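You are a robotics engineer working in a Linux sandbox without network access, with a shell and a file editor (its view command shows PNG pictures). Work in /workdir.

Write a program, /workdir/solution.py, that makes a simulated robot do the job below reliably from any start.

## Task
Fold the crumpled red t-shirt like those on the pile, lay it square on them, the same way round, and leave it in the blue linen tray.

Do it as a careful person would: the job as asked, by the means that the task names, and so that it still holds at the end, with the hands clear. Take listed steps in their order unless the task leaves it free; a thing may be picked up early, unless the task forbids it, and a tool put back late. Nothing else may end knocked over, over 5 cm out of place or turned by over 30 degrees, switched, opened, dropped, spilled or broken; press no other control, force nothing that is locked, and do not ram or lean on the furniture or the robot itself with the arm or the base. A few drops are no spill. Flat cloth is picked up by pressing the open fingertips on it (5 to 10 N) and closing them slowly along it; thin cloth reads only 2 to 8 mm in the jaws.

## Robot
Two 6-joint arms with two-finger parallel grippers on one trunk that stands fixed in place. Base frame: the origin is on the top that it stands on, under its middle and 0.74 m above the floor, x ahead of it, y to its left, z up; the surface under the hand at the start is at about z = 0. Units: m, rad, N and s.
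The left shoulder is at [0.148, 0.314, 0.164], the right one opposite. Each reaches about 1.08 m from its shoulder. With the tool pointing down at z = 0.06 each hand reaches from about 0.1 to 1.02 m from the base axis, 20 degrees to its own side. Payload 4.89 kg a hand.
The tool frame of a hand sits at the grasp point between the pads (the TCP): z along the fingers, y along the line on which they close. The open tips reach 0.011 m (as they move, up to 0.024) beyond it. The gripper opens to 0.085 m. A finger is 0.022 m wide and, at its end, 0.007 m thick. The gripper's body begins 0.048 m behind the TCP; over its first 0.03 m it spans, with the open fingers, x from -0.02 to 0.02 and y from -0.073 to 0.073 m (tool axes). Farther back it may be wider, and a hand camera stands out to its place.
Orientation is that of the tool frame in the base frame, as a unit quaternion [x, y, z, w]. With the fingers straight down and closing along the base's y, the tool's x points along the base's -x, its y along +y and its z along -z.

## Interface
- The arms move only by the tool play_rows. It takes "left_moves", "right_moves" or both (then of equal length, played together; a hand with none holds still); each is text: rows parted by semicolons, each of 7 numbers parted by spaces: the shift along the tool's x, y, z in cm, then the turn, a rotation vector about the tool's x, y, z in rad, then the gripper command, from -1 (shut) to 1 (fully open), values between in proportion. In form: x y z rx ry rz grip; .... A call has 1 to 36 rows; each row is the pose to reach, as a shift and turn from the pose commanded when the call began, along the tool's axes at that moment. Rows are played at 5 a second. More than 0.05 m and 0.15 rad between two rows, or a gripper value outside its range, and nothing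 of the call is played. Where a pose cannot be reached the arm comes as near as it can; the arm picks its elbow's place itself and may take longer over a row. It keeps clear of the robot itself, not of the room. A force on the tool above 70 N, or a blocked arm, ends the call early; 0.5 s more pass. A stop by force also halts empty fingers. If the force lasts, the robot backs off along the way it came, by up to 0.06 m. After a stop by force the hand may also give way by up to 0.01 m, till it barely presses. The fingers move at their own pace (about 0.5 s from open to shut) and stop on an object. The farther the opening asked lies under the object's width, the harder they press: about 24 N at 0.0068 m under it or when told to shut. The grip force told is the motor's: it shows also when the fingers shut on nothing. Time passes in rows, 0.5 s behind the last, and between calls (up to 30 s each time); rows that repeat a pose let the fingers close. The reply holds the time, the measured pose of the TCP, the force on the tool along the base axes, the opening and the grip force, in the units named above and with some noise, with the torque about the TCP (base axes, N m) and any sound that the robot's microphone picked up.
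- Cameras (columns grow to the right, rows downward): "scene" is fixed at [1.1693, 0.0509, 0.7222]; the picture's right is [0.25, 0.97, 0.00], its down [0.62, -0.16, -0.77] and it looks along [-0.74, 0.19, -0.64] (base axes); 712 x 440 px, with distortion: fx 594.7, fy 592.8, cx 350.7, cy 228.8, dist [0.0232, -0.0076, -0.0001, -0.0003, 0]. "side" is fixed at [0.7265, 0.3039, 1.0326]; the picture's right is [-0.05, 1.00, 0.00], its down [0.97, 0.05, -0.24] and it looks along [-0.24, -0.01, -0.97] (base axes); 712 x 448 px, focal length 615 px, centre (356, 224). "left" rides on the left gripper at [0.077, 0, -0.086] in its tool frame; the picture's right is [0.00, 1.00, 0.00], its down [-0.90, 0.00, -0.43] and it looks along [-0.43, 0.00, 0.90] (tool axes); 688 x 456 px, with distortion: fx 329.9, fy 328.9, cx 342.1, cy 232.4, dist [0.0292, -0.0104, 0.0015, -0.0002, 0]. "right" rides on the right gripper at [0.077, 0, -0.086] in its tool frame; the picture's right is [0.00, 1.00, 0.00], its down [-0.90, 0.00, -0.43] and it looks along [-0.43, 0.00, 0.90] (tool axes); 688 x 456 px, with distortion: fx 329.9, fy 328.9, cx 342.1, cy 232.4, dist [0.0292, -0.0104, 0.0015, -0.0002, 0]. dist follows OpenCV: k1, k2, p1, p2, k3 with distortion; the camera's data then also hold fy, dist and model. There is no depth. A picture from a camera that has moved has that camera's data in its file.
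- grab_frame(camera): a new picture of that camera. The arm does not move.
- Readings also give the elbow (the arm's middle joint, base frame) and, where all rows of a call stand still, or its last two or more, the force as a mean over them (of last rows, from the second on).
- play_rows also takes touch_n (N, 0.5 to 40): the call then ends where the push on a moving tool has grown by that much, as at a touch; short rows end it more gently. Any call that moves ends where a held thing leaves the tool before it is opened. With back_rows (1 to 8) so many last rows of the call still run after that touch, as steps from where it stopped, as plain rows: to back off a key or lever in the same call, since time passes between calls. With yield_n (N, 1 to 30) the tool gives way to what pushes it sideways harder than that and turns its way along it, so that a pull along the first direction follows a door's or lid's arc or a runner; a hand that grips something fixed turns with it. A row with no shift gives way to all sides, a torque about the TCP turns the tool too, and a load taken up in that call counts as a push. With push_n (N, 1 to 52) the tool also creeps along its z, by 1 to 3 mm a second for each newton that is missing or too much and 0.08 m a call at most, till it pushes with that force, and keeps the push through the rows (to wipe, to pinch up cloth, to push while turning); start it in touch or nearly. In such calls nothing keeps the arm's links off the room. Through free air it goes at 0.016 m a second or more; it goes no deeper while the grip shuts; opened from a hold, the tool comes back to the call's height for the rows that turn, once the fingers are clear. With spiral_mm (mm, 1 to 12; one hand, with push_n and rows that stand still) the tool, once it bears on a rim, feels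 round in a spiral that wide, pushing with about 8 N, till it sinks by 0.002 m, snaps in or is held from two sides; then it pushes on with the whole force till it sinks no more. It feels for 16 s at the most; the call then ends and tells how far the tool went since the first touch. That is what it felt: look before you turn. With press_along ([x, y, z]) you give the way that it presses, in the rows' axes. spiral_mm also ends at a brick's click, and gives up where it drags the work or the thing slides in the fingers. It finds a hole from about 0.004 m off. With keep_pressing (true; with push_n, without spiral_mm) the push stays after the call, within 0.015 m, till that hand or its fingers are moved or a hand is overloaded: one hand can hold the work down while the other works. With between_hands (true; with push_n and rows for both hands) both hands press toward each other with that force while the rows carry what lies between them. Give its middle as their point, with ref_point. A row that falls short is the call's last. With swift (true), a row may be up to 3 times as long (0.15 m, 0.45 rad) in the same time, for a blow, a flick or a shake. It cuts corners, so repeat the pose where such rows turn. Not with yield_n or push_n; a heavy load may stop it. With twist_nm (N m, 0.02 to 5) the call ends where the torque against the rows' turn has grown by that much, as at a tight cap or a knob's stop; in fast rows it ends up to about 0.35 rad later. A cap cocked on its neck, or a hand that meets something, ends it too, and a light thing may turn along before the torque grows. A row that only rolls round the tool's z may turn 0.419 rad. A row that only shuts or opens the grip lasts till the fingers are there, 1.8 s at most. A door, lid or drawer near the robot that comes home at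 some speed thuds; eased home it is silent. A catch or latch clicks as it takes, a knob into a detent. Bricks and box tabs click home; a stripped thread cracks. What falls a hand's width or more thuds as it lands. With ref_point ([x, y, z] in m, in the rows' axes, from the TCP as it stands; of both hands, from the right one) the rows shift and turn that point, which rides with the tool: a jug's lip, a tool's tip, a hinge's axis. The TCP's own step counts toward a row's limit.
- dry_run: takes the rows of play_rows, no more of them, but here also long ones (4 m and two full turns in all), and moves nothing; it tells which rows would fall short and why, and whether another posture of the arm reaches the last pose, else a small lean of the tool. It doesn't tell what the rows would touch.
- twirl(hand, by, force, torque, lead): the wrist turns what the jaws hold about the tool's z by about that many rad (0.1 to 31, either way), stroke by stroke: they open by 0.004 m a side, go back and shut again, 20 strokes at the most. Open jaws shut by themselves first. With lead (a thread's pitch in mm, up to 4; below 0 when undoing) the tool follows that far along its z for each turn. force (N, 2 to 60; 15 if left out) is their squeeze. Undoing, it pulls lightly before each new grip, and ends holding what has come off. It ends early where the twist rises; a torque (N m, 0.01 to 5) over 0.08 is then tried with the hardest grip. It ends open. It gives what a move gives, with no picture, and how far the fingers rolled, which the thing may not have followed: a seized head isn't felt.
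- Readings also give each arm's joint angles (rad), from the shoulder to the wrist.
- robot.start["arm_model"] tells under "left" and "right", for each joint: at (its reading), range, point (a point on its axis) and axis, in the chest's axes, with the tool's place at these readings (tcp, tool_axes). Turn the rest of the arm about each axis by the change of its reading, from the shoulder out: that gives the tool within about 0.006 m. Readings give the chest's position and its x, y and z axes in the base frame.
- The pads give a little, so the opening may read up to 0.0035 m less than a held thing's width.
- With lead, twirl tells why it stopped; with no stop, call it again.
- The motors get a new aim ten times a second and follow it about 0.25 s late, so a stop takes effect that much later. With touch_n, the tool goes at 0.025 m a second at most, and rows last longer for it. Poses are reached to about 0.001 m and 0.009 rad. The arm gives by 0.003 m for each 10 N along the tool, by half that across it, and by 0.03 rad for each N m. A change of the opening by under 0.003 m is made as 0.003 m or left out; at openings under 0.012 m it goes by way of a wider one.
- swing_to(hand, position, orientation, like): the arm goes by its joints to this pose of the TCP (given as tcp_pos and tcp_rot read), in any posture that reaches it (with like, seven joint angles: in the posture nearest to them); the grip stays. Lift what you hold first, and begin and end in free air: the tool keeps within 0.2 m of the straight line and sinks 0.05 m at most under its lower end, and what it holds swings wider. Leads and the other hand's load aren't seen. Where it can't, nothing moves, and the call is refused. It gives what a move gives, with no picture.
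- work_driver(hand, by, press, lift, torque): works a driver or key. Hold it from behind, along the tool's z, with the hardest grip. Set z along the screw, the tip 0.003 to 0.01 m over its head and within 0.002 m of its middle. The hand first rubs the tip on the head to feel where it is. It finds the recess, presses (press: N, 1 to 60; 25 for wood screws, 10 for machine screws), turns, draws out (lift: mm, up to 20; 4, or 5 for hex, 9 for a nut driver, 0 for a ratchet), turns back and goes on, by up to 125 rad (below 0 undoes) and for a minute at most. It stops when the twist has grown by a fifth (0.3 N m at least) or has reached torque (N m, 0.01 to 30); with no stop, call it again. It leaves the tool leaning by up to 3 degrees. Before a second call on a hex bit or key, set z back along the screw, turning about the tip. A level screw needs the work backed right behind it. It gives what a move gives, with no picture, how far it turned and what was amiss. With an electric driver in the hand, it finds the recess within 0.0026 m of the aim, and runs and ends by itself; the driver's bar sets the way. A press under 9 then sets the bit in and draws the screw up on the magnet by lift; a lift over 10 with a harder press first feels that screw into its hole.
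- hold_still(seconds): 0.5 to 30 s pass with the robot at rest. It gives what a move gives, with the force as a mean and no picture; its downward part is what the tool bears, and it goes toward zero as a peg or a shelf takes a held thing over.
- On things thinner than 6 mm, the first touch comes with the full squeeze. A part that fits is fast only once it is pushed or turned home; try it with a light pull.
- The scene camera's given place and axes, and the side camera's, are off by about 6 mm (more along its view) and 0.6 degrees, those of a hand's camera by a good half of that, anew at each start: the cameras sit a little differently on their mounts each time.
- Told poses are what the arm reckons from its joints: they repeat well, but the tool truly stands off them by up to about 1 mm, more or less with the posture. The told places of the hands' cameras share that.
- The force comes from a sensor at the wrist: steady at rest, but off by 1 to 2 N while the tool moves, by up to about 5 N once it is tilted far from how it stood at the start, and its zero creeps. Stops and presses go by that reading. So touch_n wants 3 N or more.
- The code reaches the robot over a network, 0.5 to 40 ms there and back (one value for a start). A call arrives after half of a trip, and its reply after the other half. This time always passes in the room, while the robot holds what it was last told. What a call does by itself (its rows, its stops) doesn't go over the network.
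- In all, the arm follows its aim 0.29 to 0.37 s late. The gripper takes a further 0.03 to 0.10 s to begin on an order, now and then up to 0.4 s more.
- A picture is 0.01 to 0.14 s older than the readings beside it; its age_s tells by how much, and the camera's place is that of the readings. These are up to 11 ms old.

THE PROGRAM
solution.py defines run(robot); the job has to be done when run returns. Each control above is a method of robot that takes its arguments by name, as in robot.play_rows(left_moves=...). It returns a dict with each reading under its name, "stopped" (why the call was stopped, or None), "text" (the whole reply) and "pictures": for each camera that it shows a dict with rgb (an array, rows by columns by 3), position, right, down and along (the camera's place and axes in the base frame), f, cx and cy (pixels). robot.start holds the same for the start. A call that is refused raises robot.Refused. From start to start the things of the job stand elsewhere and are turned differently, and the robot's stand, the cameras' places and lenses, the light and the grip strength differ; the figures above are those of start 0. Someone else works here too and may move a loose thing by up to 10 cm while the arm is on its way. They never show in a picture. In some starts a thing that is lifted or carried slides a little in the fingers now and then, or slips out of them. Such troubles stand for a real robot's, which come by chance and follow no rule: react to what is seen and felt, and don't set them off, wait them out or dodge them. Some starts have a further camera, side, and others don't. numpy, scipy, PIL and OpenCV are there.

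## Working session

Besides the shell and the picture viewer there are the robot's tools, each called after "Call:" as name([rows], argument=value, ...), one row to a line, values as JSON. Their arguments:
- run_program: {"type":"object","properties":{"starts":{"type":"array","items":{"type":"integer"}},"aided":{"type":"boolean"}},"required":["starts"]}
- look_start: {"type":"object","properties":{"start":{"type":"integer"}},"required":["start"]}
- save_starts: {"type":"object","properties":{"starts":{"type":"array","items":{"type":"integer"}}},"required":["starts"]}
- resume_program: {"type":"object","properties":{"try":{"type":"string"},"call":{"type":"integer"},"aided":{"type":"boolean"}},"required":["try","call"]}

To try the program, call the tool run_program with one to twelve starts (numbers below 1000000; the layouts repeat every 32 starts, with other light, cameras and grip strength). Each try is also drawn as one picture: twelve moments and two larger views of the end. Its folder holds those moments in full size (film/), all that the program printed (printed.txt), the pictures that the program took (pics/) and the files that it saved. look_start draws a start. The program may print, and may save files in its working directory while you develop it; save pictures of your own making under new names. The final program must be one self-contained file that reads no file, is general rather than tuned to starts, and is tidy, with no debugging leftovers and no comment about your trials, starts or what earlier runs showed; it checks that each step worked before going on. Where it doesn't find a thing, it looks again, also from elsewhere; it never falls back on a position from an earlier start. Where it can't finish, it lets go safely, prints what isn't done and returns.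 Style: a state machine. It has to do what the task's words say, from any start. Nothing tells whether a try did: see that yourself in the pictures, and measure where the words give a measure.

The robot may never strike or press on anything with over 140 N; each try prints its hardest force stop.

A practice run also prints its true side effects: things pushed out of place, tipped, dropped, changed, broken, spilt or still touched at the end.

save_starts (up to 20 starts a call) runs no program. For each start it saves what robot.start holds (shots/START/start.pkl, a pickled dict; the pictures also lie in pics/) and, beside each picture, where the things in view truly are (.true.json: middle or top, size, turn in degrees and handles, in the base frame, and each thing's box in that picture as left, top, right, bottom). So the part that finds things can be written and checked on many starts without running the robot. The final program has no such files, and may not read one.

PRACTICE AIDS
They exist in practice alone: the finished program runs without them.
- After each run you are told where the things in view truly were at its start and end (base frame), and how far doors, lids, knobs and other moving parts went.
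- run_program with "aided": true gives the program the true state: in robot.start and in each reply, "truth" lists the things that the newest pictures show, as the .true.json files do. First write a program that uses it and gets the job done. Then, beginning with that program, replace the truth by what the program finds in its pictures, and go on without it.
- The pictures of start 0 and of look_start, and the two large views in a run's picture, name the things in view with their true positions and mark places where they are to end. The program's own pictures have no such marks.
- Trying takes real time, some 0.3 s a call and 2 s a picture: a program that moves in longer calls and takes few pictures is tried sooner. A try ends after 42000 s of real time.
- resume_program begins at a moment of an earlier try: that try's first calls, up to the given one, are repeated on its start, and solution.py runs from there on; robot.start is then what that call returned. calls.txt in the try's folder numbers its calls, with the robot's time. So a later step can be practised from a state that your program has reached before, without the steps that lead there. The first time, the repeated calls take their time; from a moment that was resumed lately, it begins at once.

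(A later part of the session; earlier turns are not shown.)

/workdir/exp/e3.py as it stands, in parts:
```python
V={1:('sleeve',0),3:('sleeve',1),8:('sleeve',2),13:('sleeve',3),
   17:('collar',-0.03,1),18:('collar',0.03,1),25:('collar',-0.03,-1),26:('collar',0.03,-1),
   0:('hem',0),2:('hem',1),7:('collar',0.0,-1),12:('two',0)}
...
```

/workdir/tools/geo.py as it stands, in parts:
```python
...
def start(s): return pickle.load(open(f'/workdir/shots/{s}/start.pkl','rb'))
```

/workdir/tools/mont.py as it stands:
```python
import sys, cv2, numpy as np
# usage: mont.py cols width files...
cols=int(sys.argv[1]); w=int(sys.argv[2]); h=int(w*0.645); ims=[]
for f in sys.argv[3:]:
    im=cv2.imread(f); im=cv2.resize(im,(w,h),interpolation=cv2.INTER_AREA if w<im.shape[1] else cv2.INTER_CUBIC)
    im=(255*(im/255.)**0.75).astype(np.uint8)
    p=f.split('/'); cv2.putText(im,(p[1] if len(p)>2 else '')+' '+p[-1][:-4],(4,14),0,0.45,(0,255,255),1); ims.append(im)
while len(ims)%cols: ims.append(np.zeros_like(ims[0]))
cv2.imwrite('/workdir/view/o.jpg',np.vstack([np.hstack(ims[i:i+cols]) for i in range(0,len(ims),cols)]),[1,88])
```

View /workdir/view/o.jpg

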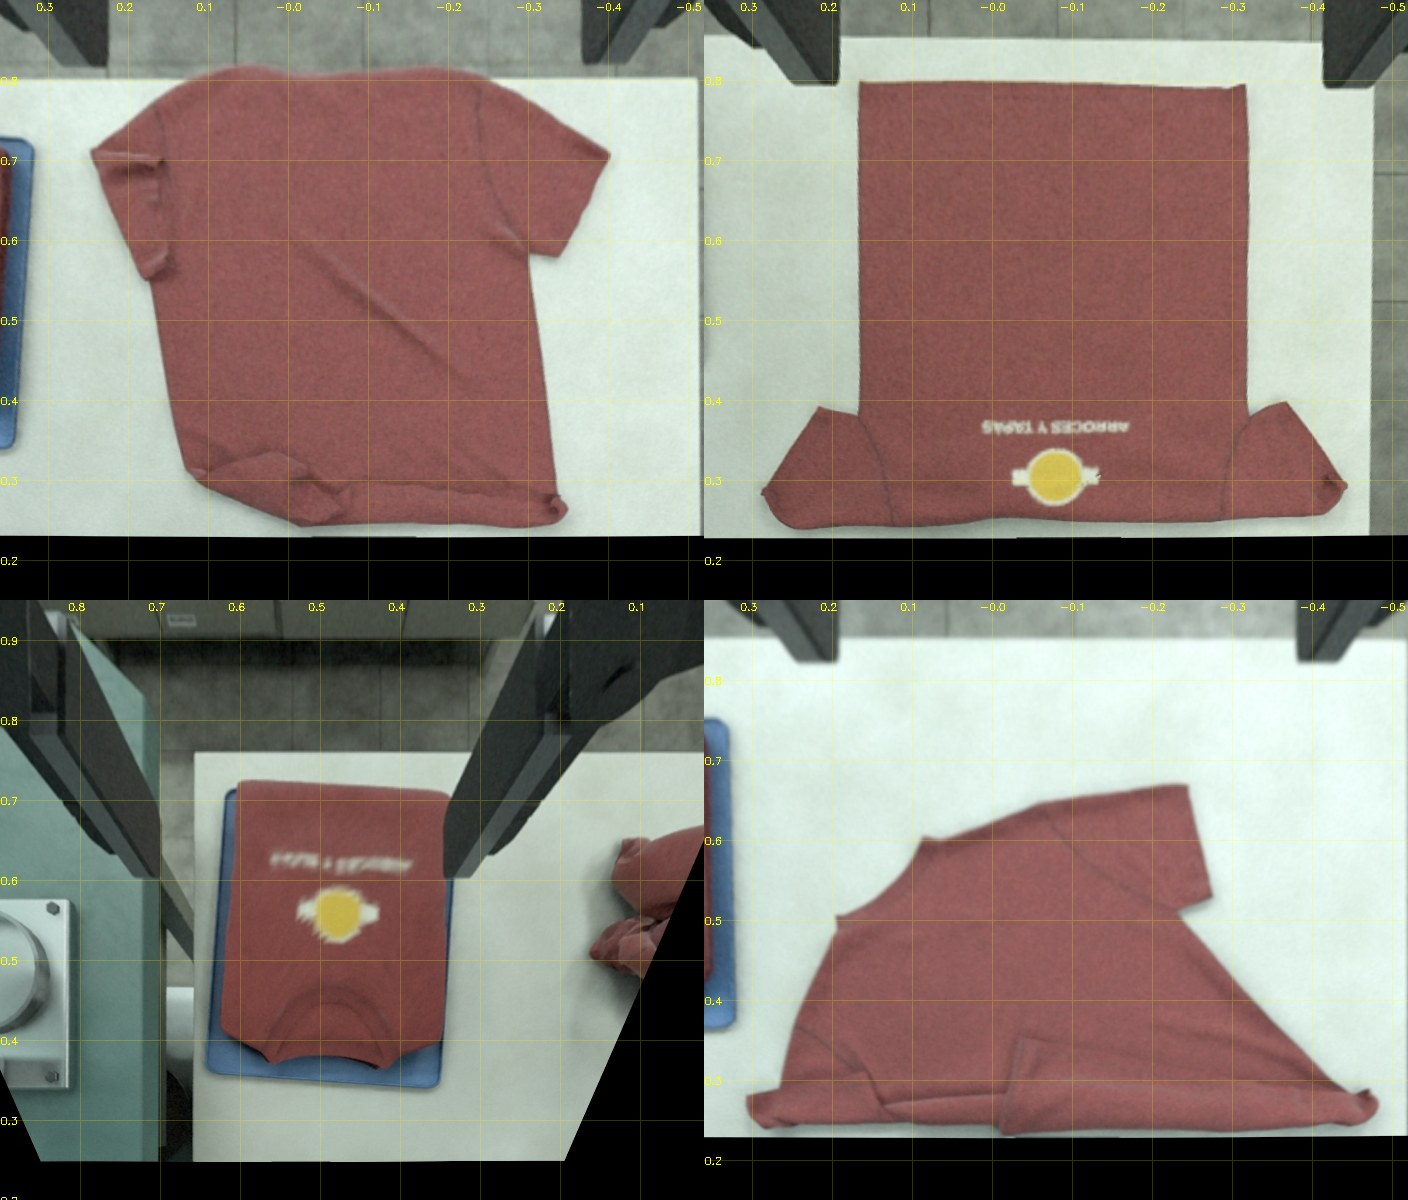

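```bash
cd /workdir; python3 - <<'E'
import json,numpy as np
for s in range(32):
    t=json.load(open(f'shots/{s}/pics/000_scene.true.json'))['things']
    f=[x for x in t if x['name']=='folded staff t-shirt']
    if not f:
        import glob
        for g in glob.glob(f'shots/{s}/pics/*.true.json'):
            f=f or [x for x in json.load(open(g))['things'] if x['name']=='folded staff t-shirt']
    p=max(f,key=lambda x:x['centre'][2]); c=np.array(p['centre'][:2]); a=np.radians(p['yaw']-90); u=np.array([np.cos(a),np.sin(a)]); w=np.array([-u[1],u[0]])
    fr=c+0.186*u-0.143*w
    print(s,p['centre'],p['yaw'],p['size'],'far-right r=%.3f'%np.linalg.norm(fr-[0.06,-0.42]), 'near-left from left base %.2f'%np.linalg.norm(c-0.186*u+0.143*w-[0.06,0.42]))
E
ls runs/005_start2 runs/005_start2/pics runs/005_start2/film; cat runs/005_start2/printed.txt | cut -c1-260
```

```text
0 [0.548, 0.479, 0.033] 87.0 [0.286, 0.372, 0.02] far-right r=1.001 near-left from left base 0.38
1 [0.58, 0.543, 0.033] 91.0 [0.286, 0.372, 0.02] far-right r=1.086 near-left from left base 0.42
2 [0.556, 0.485, 0.033] 93.0 [0.286, 0.372, 0.02] far-right r=1.035 near-left from left base 0.36
3 [0.634, 0.528, 0.033] 93.0 [0.286, 0.372, 0.02] far-right r=1.119 near-left from left base 0.45
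4 [0.528, 0.293, 0.033] 50.0 [0.286, 0.372, 0.02] far-right r=0.709 near-left from left base 0.43
5 [0.579, 0.43, 0.033] 87.0 [0.286, 0.372, 0.02] far-right r=0.986 near-left from left base 0.38
6 [0.589, 0.43, 0.033] 92.0 [0.286, 0.372, 0.02] far-right r=1.014 near-left from left base 0.37
7 [0.552, 0.485, 0.033] 89.0 [0.286, 0.372, 0.02] far-right r=1.016 near-left from left base 0.37
8 [0.531, 0.54, 0.033] 91.0 [0.286, 0.372, 0.02] far-right r=1.052 near-left from left base 0.38
9 [0.567, 0.341, 0.033] 47.0 [0.286, 0.372, 0.02] far-right r=0.760 near-left from left base 0.49
10 [0.583, 0.435, 0.033] 91.0 [0.286, 0.372, 0.02] far-right r=1.009 near-left from left base 0.37
11 [0.636, 0.387, 0.033] 93.0 [0.286, 0.372, 0.02] far-right r=1.023 near-left from left base 0.40
12 [0.581, 0.479, 0.033] 91.0 [0.286, 0.372, 0.02] far-right r=1.039 near-left from left base 0.39
13 [0.562, 0.539, 0.033] 91.0 [0.286, 0.372, 0.02] far-right r=1.071 near-left from left base 0.41
14 [0.619, 0.435, 0.033] 91.0 [0.286, 0.372, 0.02] far-right r=1.035 near-left from left base 0.40
15 [0.624, 0.48, 0.033] 91.0 [0.286, 0.372, 0.02] far-right r=1.070 near-left from left base 0.43
16 [0.562, 0.477, 0.033] 96.0 [0.286, 0.372, 0.02] far-right r=1.045 near-left from left base 0.35
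17 [0.582, 0.535, 0.033] 92.0 [0.286, 0.372, 0.02] far-right r=1.085 near-left from left base 0.42
18 [0.566, 0.534, 0.033] 91.0 [0.286, 0.372, 0.02] far-right r=1.070 near-left from left base 0.41
19 [0.579, 0.429, 0.033] 90.0 [0.286, 0.372, 0.02] far-right r=0.998 near-left from left base 0.37
20 [0.625, 0.485, 0.033] 93.0 [0.286, 0.372, 0.02] far-right r=1.082 near-left from left base 0.42
21 [0.629, 0.377, 0.033] 93.0 [0.286, 0.372, 0.02] far-right r=1.011 near-left from left base 0.39
22 [0.609, 0.38, 0.033] 93.0 [0.286, 0.372, 0.02] far-right r=0.998 near-left from left base 0.37
23 [0.532, 0.299, 0.033] 46.0 [0.286, 0.372, 0.02] far-right r=0.703 near-left from left base 0.45
24 [0.628, 0.381, 0.033] 87.0 [0.286, 0.372, 0.02] far-right r=0.989 near-left from left base 0.41
25 [0.596, 0.543, 0.033] 90.0 [0.286, 0.372, 0.02] far-right r=1.093 near-left from left base 0.44
26 [0.629, 0.528, 0.033] 95.0 [0.286, 0.372, 0.02] far-right r=1.124 near-left from left base 0.44
27 [0.598, 0.438, 0.033] 92.0 [0.286, 0.372, 0.02] far-right r=1.026 near-left from left base 0.38
28 [0.562, 0.334, 0.033] 49.0 [0.286, 0.372, 0.02] far-right r=0.759 near-left from left base 0.48
29 [0.528, 0.291, 0.033] 42.0 [0.286, 0.372, 0.02] far-right r=0.681 near-left from left base 0.46
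30 [0.586, 0.485, 0.033] 90.0 [0.286, 0.372, 0.02] far-right r=1.043 near-left from left base 0.40
31 [0.632, 0.488, 0.033] 91.0 [0.286, 0.372, 0.02] far-right r=1.081 near-left from left base 0.44
runs/005_start2:
calls.txt
film
film.png
pics
printed.txt
solution.py

runs/005_start2/film:
00_0s.png
01_7s.png
02_7s.png
03_15s.png
04_15s.png
05_20s.png
06_20s.png
07_23s.png
08_30s.png
09_33s.png
10_33s.png
11_33s.png

runs/005_start2/pics:
000_left.json
000_left.png
000_right.json
000_right.png
000_scene.json
000_scene.png
000_side.json
000_side.png
008_scene.json
008_scene.png
009_side.json
009_side.png
010_left.json
010_left.png
015_scene.json
015_scene.png
016_left.json
016_left.png
021_right.json
021_right.png
022_scene.json
022_scene.png
023_side.json
023_side.png
variant ('hem', 1) 18:06:41
[1 clear] 4s t=1.1 | l [0.35, 0.5, 0.399] F [0.4, -0.1, -0.7] g 0.0852 | r [0.475, 0.013, 0.33] F [0.0, -0.2, 0.1] g 0.0852
      open 0.14 neck [0.511, 0.009, 0.002] corners [[0.76, -0.025, 0.002], [0.68, -0.007, 0.002], [0.64, 0.078, 0.001], [0.721, -0.106, 0.001]] top 0.112
[2 down] 54s t=3.4 | l [0.35, 0.5, 0.4] F [0.1, 0.6, 0.4] g 0.0852 | r [0.76, -0.025, 0.025] F [-0.5, -0.3, 0.1] g 0.0428
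      open 0.14 neck [0.511, 0.009, 0.002] corners [[0.761, -0.024, 0.002], [0.68, -0.007, 0.002], [0.64, 0.078, 0.001], [0.721, -0.106, 0.001]] top 0.112
[3 pinch] 288s t=6.7 | l [0.35, 0.5, 0.4] F [0.1, 0.2, 0.2] g 0.0852 | r [0.761, -0.024, 0.026] F [-0.1, -0.1, 2.8] g 0.0036
      open 0.14 neck [0.511, 0.009, 0.002] corners [[0.766, -0.024, 0.001], [0.68, -0.007, 0.002], [0.64, 0.078, 0.001], [0.721, -0.106, 0.001]] top 0.112
[4 lift] 554s t=10.2 | l [0.35, 0.5, 0.4] F [0.3, 0.5, -0.2] g 0.0852 | r [0.498, -0.002, 0.898] F [-2.4, -1.1, -0.8] g 0.0036
      open 0.07 neck [0.541, 0.003, 0.204] corners [[0.518, 0.013, 0.895], [0.519, 0.086, 0.448], [0.51, 0.04, 0.115], [0.606, 0.06, 0.362]] top 0.898
[5 lay] 983s t=15.4 | l [0.35, 0.5, 0.4] F [-0.5, 0.1, -0.6] g 0.0852 | r [0.502, -0.451, 0.101] F [0.4, 0.4, -0.6] g 0.0036
      open 0.31 neck [0.539, 0.149, 0.017] corners [[0.508, -0.45, 0.076], [0.551, -0.045, 0.033], [0.496, 0.208, 0.009], [0.551, -0.022, 0.001]] top 0.098
[6 look scene side left] 994s
      open 0.31 neck [0.539, 0.149, 0.017] corners [[0.508, -0.45, 0.076], [0.551, -0.045, 0.033], [0.496, 0.208, 0.009], [0.551, -0.022, 0.001]] top 0.098
[7 down] 1184s t=17.9 | l [0.496, 0.208, 0.025] F [0.0, 0.5, 0.8] g 0.0424 | r [0.502, -0.451, 0.101] F [-0.2, -0.7, -0.2] g 0.0036
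      open 0.31 neck [0.539, 0.149, 0.016] corners [[0.508, -0.45, 0.076], [0.551, -0.045, 0.032], [0.495, 0.211, 0.009], [0.551, -0.022, 0.001]] top 0.098
[8 pinch] 1356s t=20.4 | l [0.497, 0.208, 0.026] F [1.1, 0.3, 4.8] g 0.0028 | r [0.502, -0.451, 0.101] F [-0.2, -0.5, -0.1] g 0.0036
      open 0.31 neck [0.539, 0.149, 0.015] corners [[0.508, -0.45, 0.076], [0.551, -0.045, 0.032], [0.493, 0.208, 0.01], [0.551, -0.023, 0.001]] top 0.098
[9 lift] 1497s t=23.3 | l [0.604, 0.297, 0.817] F [-2.6, -1.2, 0.3] g 0.0028 | r [0.598, -0.457, 0.819] F [-0.1, 1.4, 1.8] g 0.0036
      open 0.16 neck [0.601, 0.124, 0.466] corners [[0.621, -0.456, 0.809], [0.655, -0.04, 0.671], [0.614, 0.298, 0.804], [0.613, -0.222, 0.342]] top 0.823
[10 look scene left] 1504s
      open 0.16 neck [0.598, 0.123, 0.466] corners [[0.621, -0.457, 0.808], [0.654, -0.04, 0.677], [0.615, 0.298, 0.804], [0.607, -0.222, 0.342]] top 0.822
[11 lay] 1706s t=28.0 | l [0.271, 0.302, 0.038] F [1.0, -1.2, -0.6] g 0.0028 | r [0.289, -0.461, 0.045] F [0.7, 1.0, 0.2] g 0.0036
      ! right hand out of reach, approached as far as the arm can: row 20 (row 20: the arm would meet the robot's body; short by 0.022 m and 0.0 rad)
      open 0.62 neck [0.545, 0.131, 0.002] corners [[0.295, -0.46, 0.021], [0.353, -0.04, 0.014], [0.267, 0.302, 0.021], [0.671, -0.217, 0.002]] top 0.042
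[12 release] 1769s t=29.8 | l [0.271, 0.302, 0.157] F [-0.3, 0.2, -0.3] g 0.0428 | r [0.29, -0.461, 0.166] F [0.4, 0.4, -0.2] g 0.0424
      open 0.62 neck [0.546, 0.131, 0.002] corners [[0.29, -0.469, 0.015], [0.352, -0.044, 0.014], [0.255, 0.295, 0.019], [0.671, -0.217, 0.002]] top 0.039
[13 view] 1781s t=32.9 | l [0.352, 0.498, 0.4] F [0.0, 0.3, -0.3] g 0.0852 | r [0.419, -0.101, 0.601] F [0.4, -0.5, -0.1] g 0.0852
      open 0.62 neck [0.546, 0.131, 0.002] corners [[0.29, -0.469, 0.015], [0.352, -0.044, 0.014], [0.255, 0.295, 0.019], [0.671, -0.217, 0.002]] top 0.039
[14 look right scene side] 1785s
      open 0.62 neck [0.546, 0.131, 0.002] corners [[0.29, -0.469, 0.015], [0.352, -0.044, 0.014], [0.255, 0.295, 0.019], [0.671, -0.217, 0.002]] top 0.039
```

```bash
cd /workdir; for r in 005_start0 005_start3 005_start1; do echo $r; tail -n 14 runs/$r/printed.txt | cut -c1-200; done; python3 tools/mont.py 2 712 runs/005_start0/pics/015_scene.png runs/005_start3/pics/015_scene.png runs/005_start2/pics/015_scene.png runs/005_start2/pics/008_scene.png
```

```text
005_start0
      open 0.31 neck [0.501, 0.177, 0.002] corners [[0.51, -0.447, 0.076], [0.563, -0.054, 0.001], [0.482, 0.265, 0.005], [0.541, -0.029, 0.001]] top 0.095
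[9 lift] 1762s t=29.0 | l [0.601, 0.15, 0.816] F [-0.8, -12.5, 0.2] g 0.0038 | r [0.599, -0.314, 0.82] F [-3.4, 8.7, 0.1] g 0.0049
      open 0.09 neck [0.602, -0.043, 0.172] corners [[0.621, -0.313, 0.81], [0.638, 0.144, 0.8], [0.594, 0.18, 0.278], [0.628, -0.31, 0.273]] top 0.82
[10 look scene left] 1770s
      open 0.09 neck [0.596, -0.043, 0.172] corners [[0.621, -0.313, 0.81], [0.638, 0.144, 0.8], [0.582, 0.176, 0.278], [0.615, -0.304, 0.272]] top 0.82
[11 lay] 1935s t=33.9 | l [0.27, 0.159, 0.036] F [0.5, -11.7, 1.4] g 0.0038 | r [0.277, -0.323, 0.041] F [0.3, 11.1, 0.0] g 0.0056
      ! right hand out of reach, approached as far as the arm can: row 20 (row 20: the arm would meet the robot's body; short by 0.009 m and 0.0 rad)
      open 0.86 neck [0.826, -0.048, -0.025] corners [[0.284, -0.322, 0.018], [0.281, 0.151, 0.006], [0.722, 0.171, 0.021], [0.721, -0.382, 0.01]] top 0.036
[12 release] 1996s t=35.6 | l [0.27, 0.16, 0.156] F [0.0, 0.5, 0.1] g 0.042 | r [0.277, -0.325, 0.16] F [-0.2, -0.5, 0.2] g 0.0427
      open 0.83 neck [0.829, -0.041, -0.019] corners [[0.282, -0.332, 0.023], [0.315, -0.008, 0.006], [0.701, 0.175, 0.02], [0.722, -0.386, 0.01]] top 0.036
[13 view] 2028s t=38.7 | l [0.351, 0.498, 0.401] F [0.1, -0.3, 0.3] g 0.0847 | r [0.421, -0.099, 0.6] F [0.1, -0.6, 0.3] g 0.0851
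      open 0.83 neck [0.829, -0.041, -0.019] corners [[0.282, -0.332, 0.023], [0.315, -0.008, 0.006], [0.701, 0.175, 0.02], [0.722, -0.386, 0.01]] top 0.036
[14 look right scene side] 2032s
      open 0.83 neck [0.829, -0.041, -0.019] corners [[0.282, -0.332, 0.023], [0.315, -0.008, 0.006], [0.701, 0.175, 0.02], [0.722, -0.386, 0.01]] top 0.036
005_start3
      open 0.34 neck [0.57, -0.178, 0.017] corners [[0.689, -0.207, 0.002], [0.894, -0.123, -0.133], [0.814, 0.051, 0.005], [0.35, -0.418, 0.076]] top 0.084
[9 lift] 2208s t=38.0 | l [0.604, 0.26, 0.819] F [-0.6, -3.4, -2.6] g 0.0023 | r [0.601, -0.422, 0.82] F [-1.1, -1.4, -0.1] g 0.0027
      open 0.19 neck [0.598, -0.081, 0.66] corners [[0.722, -0.301, 0.283], [0.658, 0.148, 0.261], [0.621, 0.26, 0.807], [0.618, -0.422, 0.804]] top 0.823
[10 look scene left] 2214s
      open 0.18 neck [0.599, -0.081, 0.66] corners [[0.714, -0.304, 0.281], [0.645, 0.146, 0.26], [0.621, 0.26, 0.807], [0.618, -0.422, 0.804]] top 0.823
[11 lay] 2358s t=42.8 | l [0.271, 0.264, 0.035] F [0.6, -0.5, -0.3] g 0.0023 | r [0.293, -0.418, 0.046] F [0.7, 0.3, 0.5] g 0.0027
      ! right hand out of reach, approached as far as the arm can: row 20 (row 20: the arm would meet the robot's body; short by 0.024 m and 0.0 rad)
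      open 0.84 neck [0.358, -0.076, 0.002] corners [[0.795, -0.307, 0.015], [0.796, 0.168, 0.012], [0.273, 0.264, 0.014], [0.292, -0.418, 0.023]] top 0.034
[12 release] 2390s t=44.5 | l [0.272, 0.264, 0.155] F [-0.1, -0.2, -0.5] g 0.0424 | r [0.294, -0.418, 0.166] F [-0.7, -1.0, -0.2] g 0.0428
      open 0.84 neck [0.36, -0.077, 0.002] corners [[0.795, -0.308, 0.015], [0.796, 0.168, 0.012], [0.266, 0.268, 0.018], [0.285, -0.418, 0.016]] top 0.033
[13 view] 2398s t=46.5 | l [0.351, 0.5, 0.399] F [-0.6, 0.0, -0.4] g 0.0853 | r [0.419, -0.1, 0.6] F [-0.5, 0.1, -0.2] g 0.0853
      open 0.84 neck [0.36, -0.077, 0.002] corners [[0.795, -0.308, 0.015], [0.796, 0.168, 0.012], [0.266, 0.268, 0.018], [0.285, -0.418, 0.016]] top 0.033
[14 look right scene side] 2401s
      open 0.84 neck [0.36, -0.077, 0.002] corners [[0.795, -0.308, 0.015], [0.796, 0.168, 0.012], [0.266, 0.268, 0.018], [0.285, -0.418, 0.016]] top 0.033
005_start1
      open 0.33 neck [0.39, -0.078, 0.002] corners [[0.541, 0.001, 0.001], [0.597, 0.132, 0.002], [0.502, 0.241, 0.0], [0.498, -0.419, 0.08]] top 0.086
[9 lift] 2156s t=36.6 | l [0.601, 0.256, 0.814] F [0.1, -2.0, -0.3] g 0.004 | r [0.6, -0.421, 0.82] F [1.8, 0.4, 0.9] g 0.0036
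      open 0.15 neck [0.599, -0.072, 0.666] corners [[0.622, -0.287, 0.282], [0.664, 0.161, 0.281], [0.623, 0.257, 0.796], [0.614, -0.422, 0.805]] top 0.821
[10 look scene left] 2163s
      open 0.14 neck [0.601, -0.072, 0.665] corners [[0.631, -0.293, 0.281], [0.674, 0.163, 0.282], [0.623, 0.257, 0.796], [0.614, -0.422, 0.805]] top 0.821
[11 lay] 2303s t=41.4 | l [0.271, 0.258, 0.036] F [1.0, -1.7, 2.1] g 0.004 | r [0.294, -0.42, 0.046] F [0.5, 1.0, 0.2] g 0.0036
      ! right hand out of reach, approached as far as the arm can: row 20 (row 20: the arm would meet the robot's body; short by 0.024 m and 0.0 rad)
      open 0.82 neck [0.362, -0.067, 0.002] corners [[0.79, -0.299, 0.004], [0.784, 0.177, 0.013], [0.27, 0.258, 0.007], [0.293, -0.42, 0.026]] top 0.037
[12 release] 2335s t=43.2 | l [0.271, 0.257, 0.155] F [0.1, -0.2, -0.3] g 0.0428 | r [0.295, -0.42, 0.166] F [-0.2, 0.1, 0.0] g 0.0428
      open 0.82 neck [0.365, -0.064, 0.002] corners [[0.789, -0.299, 0.004], [0.784, 0.177, 0.013], [0.268, 0.26, 0.013], [0.272, -0.41, 0.009]] top 0.032
[13 view] 2345s t=46.0 | l [0.35, 0.5, 0.4] F [0.1, 0.2, -0.1] g 0.0848 | r [0.42, -0.101, 0.6] F [-0.8, -0.1, 0.4] g 0.0851
      open 0.82 neck [0.365, -0.064, 0.002] corners [[0.789, -0.299, 0.004], [0.784, 0.177, 0.013], [0.268, 0.26, 0.013], [0.272, -0.41, 0.009]] top 0.032
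[14 look right scene side] 2349s
      open 0.82 neck [0.365, -0.064, 0.002] corners [[0.789, -0.299, 0.004], [0.784, 0.177, 0.013], [0.268, 0.26, 0.013], [0.272, -0.41, 0.009]] top 0.032
```

View /workdir/view/o.jpg

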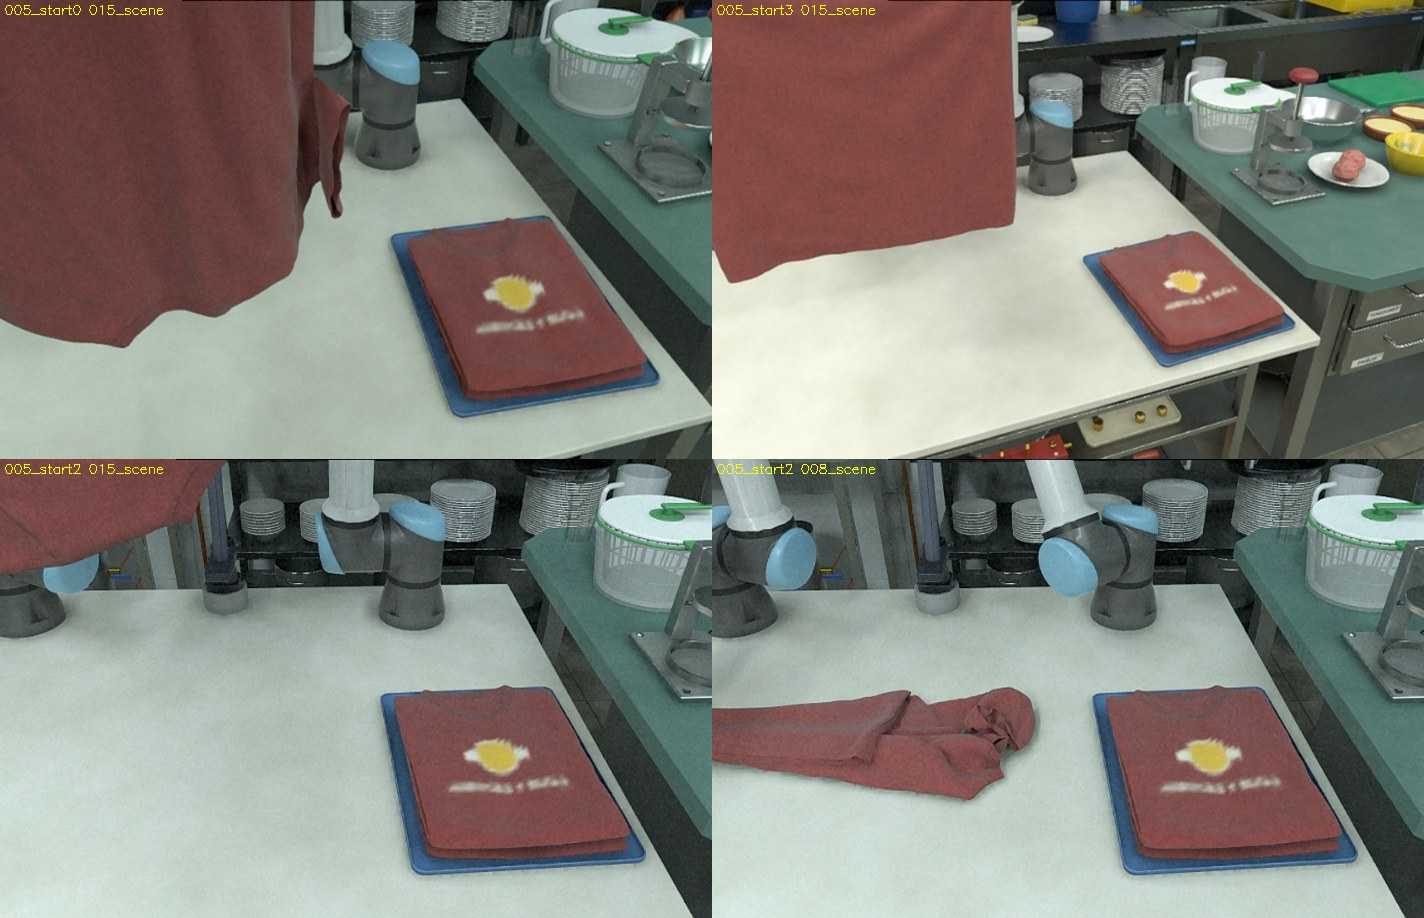

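```bash
cd /workdir/sim; cat > cloth.py <<'E'
import numpy as np, cv2
from scipy.spatial import Delaunay
import jit
HALF=[(0.242,0),(0.242,0.412),(0.29,0.405),(0.355,0.53),(0.2,0.618),(0.073,0.675),(0.04,0.663)]
OUT=np.array(HALF+[(-x,y) for x,y in HALF[::-1]])
def mesh(h=0.023):
    B=[]; key=[]
    for a,b in zip(OUT,np.roll(OUT,-1,0)):
        n=max(1,round(np.linalg.norm(b-a)/h)); key.append(len(B)); B+=[a+(b-a)*k/n for k in range(n)]
    c=(OUT*1000).astype(np.float32); ins=lambda p:cv2.pointPolygonTest(c,(float(p[0]*1000),float(p[1]*1000)),True)/1000
    rg=np.random.default_rng(0); I=[]
    for j,y in enumerate(np.arange(h*0.866,0.7,h*0.866)):
        for x in np.arange(-20,20)*h+(j%2)*h/2:
            if ins((x,y))>0.5*h: I.append(np.array([x,y])+rg.normal(0,h*0.07,2))
    U=np.array(B+I); t=Delaunay(U).simplices
    cr=lambda t:(U[t[:,1],0]-U[t[:,0],0])*(U[t[:,2],1]-U[t[:,0],1])-(U[t[:,1],1]-U[t[:,0],1])*(U[t[:,2],0]-U[t[:,0],0])
    t=t[[ins(U[k].mean(0))>0.002 for k in t]]; f=cr(t)<0; t[f]=t[f][:,::-1]
    return U,t,key,len(B)
UV,tri,KEY,NBND=mesh(); N=len(UV); NT=len(tri)
ed={}
for t in tri:
    for k in range(3): ed.setdefault(tuple(sorted((t[k],t[(k+1)%3]))),[]).append(t[(k+2)%3])
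el=list(ed); np.random.default_rng(1).shuffle(el); el=[tuple(e) for e in el]
f4=lambda *s:np.zeros(s,'f4'); i4=lambda *s:np.zeros(s,'i4')
TR=tri.astype('i4').copy(); E=np.array(el,'i4'); NE=len(E); EL=np.linalg.norm(UV[E[:,0]]-UV[E[:,1]],axis=1).astype('f4')
BI=np.array([[*e,*ed[e]] for e in el if len(ed[e])==2],'i4'); NB=len(BI); BK=f4(NB,4)
for k,q in enumerate(BI):
    w=np.linalg.svd(np.c_[UV[q],np.ones(4)].T)[2][-1]; BK[k]=w/np.linalg.norm(w)
U4=f4(N,4); U4[:,:2]=UV
X=f4(N,4); D=f4(N,4); V=f4(N,4); W=np.ones(N,'f4'); XR=f4(N,4); NRM=f4(N,4)
PIN=-np.ones(N,'i4'); PT=f4(N,4); PV=f4(N,4); FH=f4(3,4); NOC=i4(N)
MC=60000; CAND=i4(MC,5); ACT=i4(MC,4); AW=f4(MC,4); AN=f4(MC,4); CNT=i4(4)
BOX=f4(8,4,4); CYL=f4(4,4); PAR=f4(16)
GS=4096; HEAD=i4(GS); NXT=i4(NE+NT); CEN=f4(NE+NT,4); TMP=f4(4,4)
DT=1/3000; TH=0.005; MARG=0.009; CELL=0.045
PAR[:6]=[0.55,0.5,1.0,2.5,2500,0.003]   # mu table, mu cloth, drag, normal drag, bending, bend damping
IW,IH=712,456; ZB=f4(IH,IW); ID=i4(IH,IW); BA=f4(IH,IW,4); RT=f4(12000,3,4)
SRC='''
def hsh(x:i,y:i,z:i)->i:
    return (x*73+y*619+z*1931)&4095
def ptri(p:v,a:v,b:v,c:v)->v:
    ab=b-a; ac=c-a; ap=p-a; d1=dot(ab,ap); d2=dot(ac,ap); aa=dot(ab,ab); bb=dot(ac,ac); m=dot(ab,ac)
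    if d1<=0 and d2<=0: return vec(1,0,0)
    d3=d1-aa; d4=d2-m
    if d3>=0 and d4<=d3: return vec(0,1,0)
    vc=d1*d4-d3*d2
    if vc<=0 and d1>=0 and d3<=0: return vec(1-d1/aa,d1/aa,0)
    d5=d1-m; d6=d2-bb
    if d6>=0 and d5<=d6: return vec(0,0,1)
    vb=d5*d2-d1*d6
    if vb<=0 and d2>=0 and d6<=0: return vec(1-d2/bb,0,d2/bb)
    va=d3*d6-d5*d4
    if va<=0 and d4>=d3 and d5>=d6:
        w=(d4-d3)/(d4-d3+d5-d6+1e-20); return vec(0,1-w,w)
    s=1/(va+vb+vc+1e-30)
    return vec(va*s,vb*s,vc*s)
def pseg(a:v,b:v,c:v,d:v)->v:
    u=b-a; w=d-c; r=a-c; A=dot(u,u); B=dot(u,w); Cc=dot(w,w); e=dot(u,r); f=dot(w,r); den=A*Cc-B*B
    s=min(1.0,max(0.0,(B*f-e*Cc)/(den+1e-14))); t=min(1.0,max(0.0,(B*s+f)/Cc)); s=min(1.0,max(0.0,(B*t-e)/A))
    return vec(1-s,s,t-1,-t)
def wts(k:i,a:v,b:v,c:v,d:v)->v:
    if k: return pseg(a,b,c,d)
    w=ptri(a,b,c,d)
    return vec(1,-w.x,-w.y,-w.z)
def addc(k:i,a:i,b:i,c:i,d:i):
    w=wts(k,X[a],X[b],X[c],X[d]); r=X[a]*w.x+X[b]*w.y+X[c]*w.z+X[d]*w.w; n=CNT[0]
    if dot(r,r)<(TH+MARG)*(TH+MARG) and n<MC:
        u=U4[a]*w.x+U4[b]*w.y+U4[c]*w.z+U4[d]*w.w
        if dot(u,u)>dot(r,r)*1.3+0.00003:
            CAND[n,0]=a; CAND[n,1]=b; CAND[n,2]=c; CAND[n,3]=d; CAND[n,4]=k; CNT[0]=n+1
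def broad():
    CNT[0]=0; CNT[2]+=1
    for m in range(2):
        for k in range(GS): HEAD[k]=-1
        for t in range(NE if m else NT):
            if m: c=(X[E[t,0]]+X[E[t,1]])*0.5
            else: c=(X[TR[t,0]]+X[TR[t,1]]+X[TR[t,2]])*0.333333
            CEN[t]=c; g=floor(c/CELL); h=hsh(int(g.x),int(g.y),int(g.z)); NXT[t]=HEAD[h]; HEAD[h]=t
        for i in range(NE if m else N):
            if m: p=CEN[i]
            else: p=X[i]
            lo=floor((p-0.028)/CELL); hi=floor((p+0.028)/CELL)
            for x in range(int(lo.x),int(hi.x)+1):
                for y in range(int(lo.y),int(hi.y)+1):
                    for z in range(int(lo.z),int(hi.z)+1):
                        t=HEAD[hsh(x,y,z)]
                        while t>=0:
                            r=CEN[t]-p; r2=dot(r,r)
                            if m:
                                if t>i and r2<0.00075:
                                    a=E[i,0]; b=E[i,1]; e=E[t,0]; f=E[t,1]; u=(U4[a]+U4[b]-U4[e]-U4[f])*0.5
                                    if a!=e and a!=f and b!=e and b!=f and dot(u,u)>1.2*r2: addc(1,a,b,e,f)
                            elif r2<0.00065:
                                a=TR[t,0]; b=TR[t,1]; e=TR[t,2]
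                                if a!=i and b!=i and e!=i: addc(0,i,a,b,e)
                            t=NXT[t]
    for i in range(N): XR[i]=X[i]
def narrow():
    n=0
    for k in range(CNT[0]):
        a=CAND[k,0]; b=CAND[k,1]; c=CAND[k,2]; d=CAND[k,3]; m=CAND[k,4]
        if NOC[a]+NOC[b]+NOC[c]+NOC[d]: continue
        w=wts(m,X[a],X[b],X[c],X[d]); r=X[a]*w.x+X[b]*w.y+X[c]*w.z+X[d]*w.w; r2=dot(r,r)
        if m and (w.x<0.02 or w.y<0.02 or w.z>-0.02 or w.w>-0.02): continue
        if r2<(TH+0.0012)*(TH+0.0012) and r2>0.0000006:
            ACT[n,0]=a; ACT[n,1]=b; ACT[n,2]=c; ACT[n,3]=d; AW[n]=w; AN[n]=r/sqrt(r2); n+=1
    CNT[1]=n
def touch(i:i,n:v,pen:f,mu:f):
    d=D[i]+n*min(pen,0.0004); t=d-n*dot(d,n); l=sqrt(dot(t,t))+1e-12
    D[i]=d-t*min(1.0,mu*pen/l)
def sub(ph:i):
    kb=PAR[4]*DT*DT; kd=PAR[4]*PAR[5]*DT*DT
    for i in range(N):
        v=V[i]; vn=dot(v,NRM[i]); v=v-(v*PAR[2]+NRM[i]*(vn*PAR[3]*(1+abs(vn))))*DT; D[i]=(v+vec(0,0,-9.81*DT))*DT
    if ph==0:
        for k in range(NB):
            a=BI[k,0]; b=BI[k,1]; c=BI[k,2]; d=BI[k,3]; w=BK[k]
            r=((X[a]*w.x+X[b]*w.y+X[c]*w.z+X[d]*w.w)*kb+(V[a]*w.x+V[b]*w.y+V[c]*w.z+V[d]*w.w)*(kd*3))*3
            D[a]-=r*w.x; D[b]-=r*w.y; D[c]-=r*w.z; D[d]-=r*w.w
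    for i in range(N):
        if PIN[i]>=0: D[i]=PV[i]*DT
    for k in range(NE):
        a=E[k,0]; b=E[k,1]; r=(X[a]-X[b])+(D[a]-D[b]); l=sqrt(dot(r,r))+1e-9; s=l-EL[k]
        if s<0: s=s*0.012
        r=r*(s/(l*(W[a]+W[b]+1e-3))); D[a]-=r*W[a]; D[b]+=r*W[b]
        if W[a]+W[b]==1:
            if W[a]==0: FH[PIN[a]]-=r
            else: FH[PIN[b]]+=r
    for k in range(CNT[1]):
        a=ACT[k,0]; b=ACT[k,1]; c=ACT[k,2]; d=ACT[k,3]; w=AW[k]; n=AN[k]
        dd=D[a]*w.x+D[b]*w.y+D[c]*w.z+D[d]*w.w; dn=dot(dd,n); gap=TH-dot(X[a]*w.x+X[b]*w.y+X[c]*w.z+X[d]*w.w,n)
        pen=min(gap,0.00001)-dn
        if pen>0:
            t=dd-n*dn; l=sqrt(dot(t,t))+1e-12; r=(n*pen-t*min(1.0,PAR[1]*pen/l))/(dot(w,w)+w.w*w.w)
            D[a]+=r*(w.x*W[a]); D[b]+=r*(w.y*W[b]); D[c]+=r*(w.z*W[c]); D[d]+=r*(w.w*W[d])
    for i in range(N):
        if W[i]>0:
            p=X[i]+D[i]
            if p.z<0.14:
                for k in range(CNT[3]):
                    r=p-BOX[k,0]; h=BOX[k,3]
                    if abs(r.z)<h.z+TH:
                        q=vec(dot(r,BOX[k,1]),dot(r,BOX[k,2]),r.z); e=abs(q)-h; m=max(e.x,e.y,e.z)
                        if m<TH*0.5:
                            if m>0: o=max(e,vec(0,0,0)); m=sqrt(dot(o,o)); o=o/m
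                            else: o=vec(e.x>=m,e.y>=m,e.z>=m)
                            if m<TH*0.5:
                                n=BOX[k,1]*(o.x if q.x>0 else -o.x)+BOX[k,2]*(o.y if q.y>0 else -o.y)+vec(0,0,o.z if q.z>0 else -o.z)
                                touch(i,n,TH*0.5-m,PAR[0])
            if p.x<0.16:
                for k in range(3):
                    c4=CYL[k]; r=vec(p.x-c4.x,p.y-c4.y,0); l=sqrt(dot(r,r))+1e-9
                    if l<c4.w and p.z<c4.z: touch(i,r/l,c4.w-l,0.3)
        X[i]+=D[i]; V[i]=D[i]/DT
def step(ms:i):
    for i in range(N):
        NRM[i]=vec(0,0,0)
        if PIN[i]>=0: PV[i]=(PT[i]-X[i])*(1000/ms)
    for t in range(NT):
        a=TR[t,0]; b=TR[t,1]; c=TR[t,2]; n=cross(X[b]-X[a],X[c]-X[a]); NRM[a]+=n; NRM[b]+=n; NRM[c]+=n
    for i in range(N): NRM[i]=NRM[i]/(sqrt(dot(NRM[i],NRM[i]))+1e-12)
    for s in range(ms):
        if s%2==0:
            lo=vec(9,9,9); hi=vec(-9,-9,-9)
            for i in range(N): d=X[i]-XR[i]; lo=min(lo,d); hi=max(hi,d)
            d=hi-lo
            if dot(d,d)>MARG*MARG*1.5: broad()
            narrow()
        for k in range(3): sub(k)
def raster(n:i,w:i,h:i):
    for t in range(n):
        a=RT[t,0]; b=RT[t,1]; c=RT[t,2]
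        if min(a.z,b.z,c.z)<=0: continue
        den=(b.x-a.x)*(c.y-a.y)-(b.y-a.y)*(c.x-a.x)
        if abs(den)<1e-6: continue
        for y in range(max(0,int(min(a.y,b.y,c.y))),min(h,int(max(a.y,b.y,c.y))+1)):
            for x in range(max(0,int(min(a.x,b.x,c.x))),min(w,int(max(a.x,b.x,c.x))+1)):
                u=((x-a.x)*(c.y-a.y)-(y-a.y)*(c.x-a.x))/den; v=((b.x-a.x)*(y-a.y)-(b.y-a.y)*(x-a.x))/den
                if u>=-1e-4 and v>=-1e-4 and u+v<=1.0001:
                    q=vec((1-u-v)*a.z,u*b.z,v*c.z); z=q.x+q.y+q.z
                    if z>ZB[y,x]: ZB[y,x]=z; ID[y,x]=t; BA[y,x]=q/z
'''
K=jit.build(SRC,globals())
if __name__=='__main__':
    import time
    BOX[0]=[[0.4,0,-0.05,0],[1,0,0,0],[0,1,0,0],[1,1,0.05,0]]; CNT[3]=1; CYL[:]=9
    X[:,0]=0.4+0.02*np.sin(UV[:,0]*15); X[:,1]=UV[:,0]; X[:,2]=UV[:,1]+0.05
    for k in range(6):
        t=time.time()
        for j in range(50): K['step'](10)
        print(N,NE,round(time.time()-t,2),CNT,X[:,2].max(),np.abs(V).max(),np.ptp(X[:,:3],axis=0))
E
python3 cloth.py
```

```text
798 2283 0.9 [33687  2624   129     1] 0.14952472 0.95754635 [0.26665625 0.20170605 0.14702472]
798 2283 0.66 [34012  2660   174     1] 0.121987306 0.10478951 [0.2763435  0.23667088 0.11948731]
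798 2283 0.27 [33792  2583   177     1] 0.12147911 0.049331523 [0.27469978 0.23741111 0.11897911]
798 2283 0.26 [33133  2507   179     1] 0.12055742 0.03934261 [0.2722182  0.23623678 0.11805742]
798 2283 0.27 [32765  2404   183     1] 0.118487336 0.0693981 [0.2716883  0.23170254 0.11598734]
798 2283 0.26 [32349  2427   186     1] 0.11831344 0.034609456 [0.27108422 0.22837308 0.11581344]
```

```bash
cd /workdir; python3 - <<'E'
import sys; sys.path.insert(0,'tools')
from geo import *
s=start(0)
for h in ('left','right'):
    m=s['arm_model'][h]
    print(h, {k:v for k,v in m.items() if k!='joints'} if isinstance(m,dict) else m)
    for j in m['joints']: print('   ',j)
for k in range(0,32,3):
    s=start(k); print(k,s['left_tcp_pos'],s['right_tcp_pos'],[(c,p['rgb'].shape[:2],round(p['f'])) for c,p in s['pictures'].items()])
print({k:v for k,v in s['pictures']['left'].items() if k!='rgb'})
E
python3 tools/mont.py 2 700 runs/005_start2/pics/021_right.png runs/005_start2/pics/016_left.png shots/4/pics/000_scene.png shots/9/pics/000_scene.png shots/23/pics/000_scene.png shots/29/pics/000_scene.png
```

```text
left {'at': [-0.69534, -0.4194, 0.0, 1.91061, 1.49121, 1.5708, -0.69516], 'range': [[-2.96706, 2.96706], [-1.65806, 1.95477], [0.0, 0.0], [0.03491, 2.86234], [-1.15192, 4.76475], [-2.96706, 2.96706], [-3.05433, 3.05433]], 'point': [[0.06, 0.42, 0.0], [0.1484, 0.314, 0.0], [0.1484, 0.314, 0.0], [-0.0684, 0.3038, 0.3882], [0.2316, 0.5541, 0.4194], [0.313, 0.4566, 0.4194], [0.3898, 0.5206, 0.3194]], 'axis': [[0.0, 0.0, -1.0], [-0.6406, 0.7679, 0.0], [0.0, 0.0, 0.0], [-0.6406, 0.7679, 0.0], [0.6406, -0.7679, 0.0], [0.7679, 0.6406, 0.0], [0.0, -0.0001, 1.0]], 'slides': [False, False, False, False, False, False, False], 'tcp': [0.3898, 0.5206, 0.1773], 'tool_axes': [[-1.0, -0.0001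, 0.0], [-0.0001, 1.0, 0.0001], [0.0, 0.0001, -1.0]]}Traceback (most recent call last):
  File "<stdin>", line 7, in <module>
KeyError: 'joints'
```

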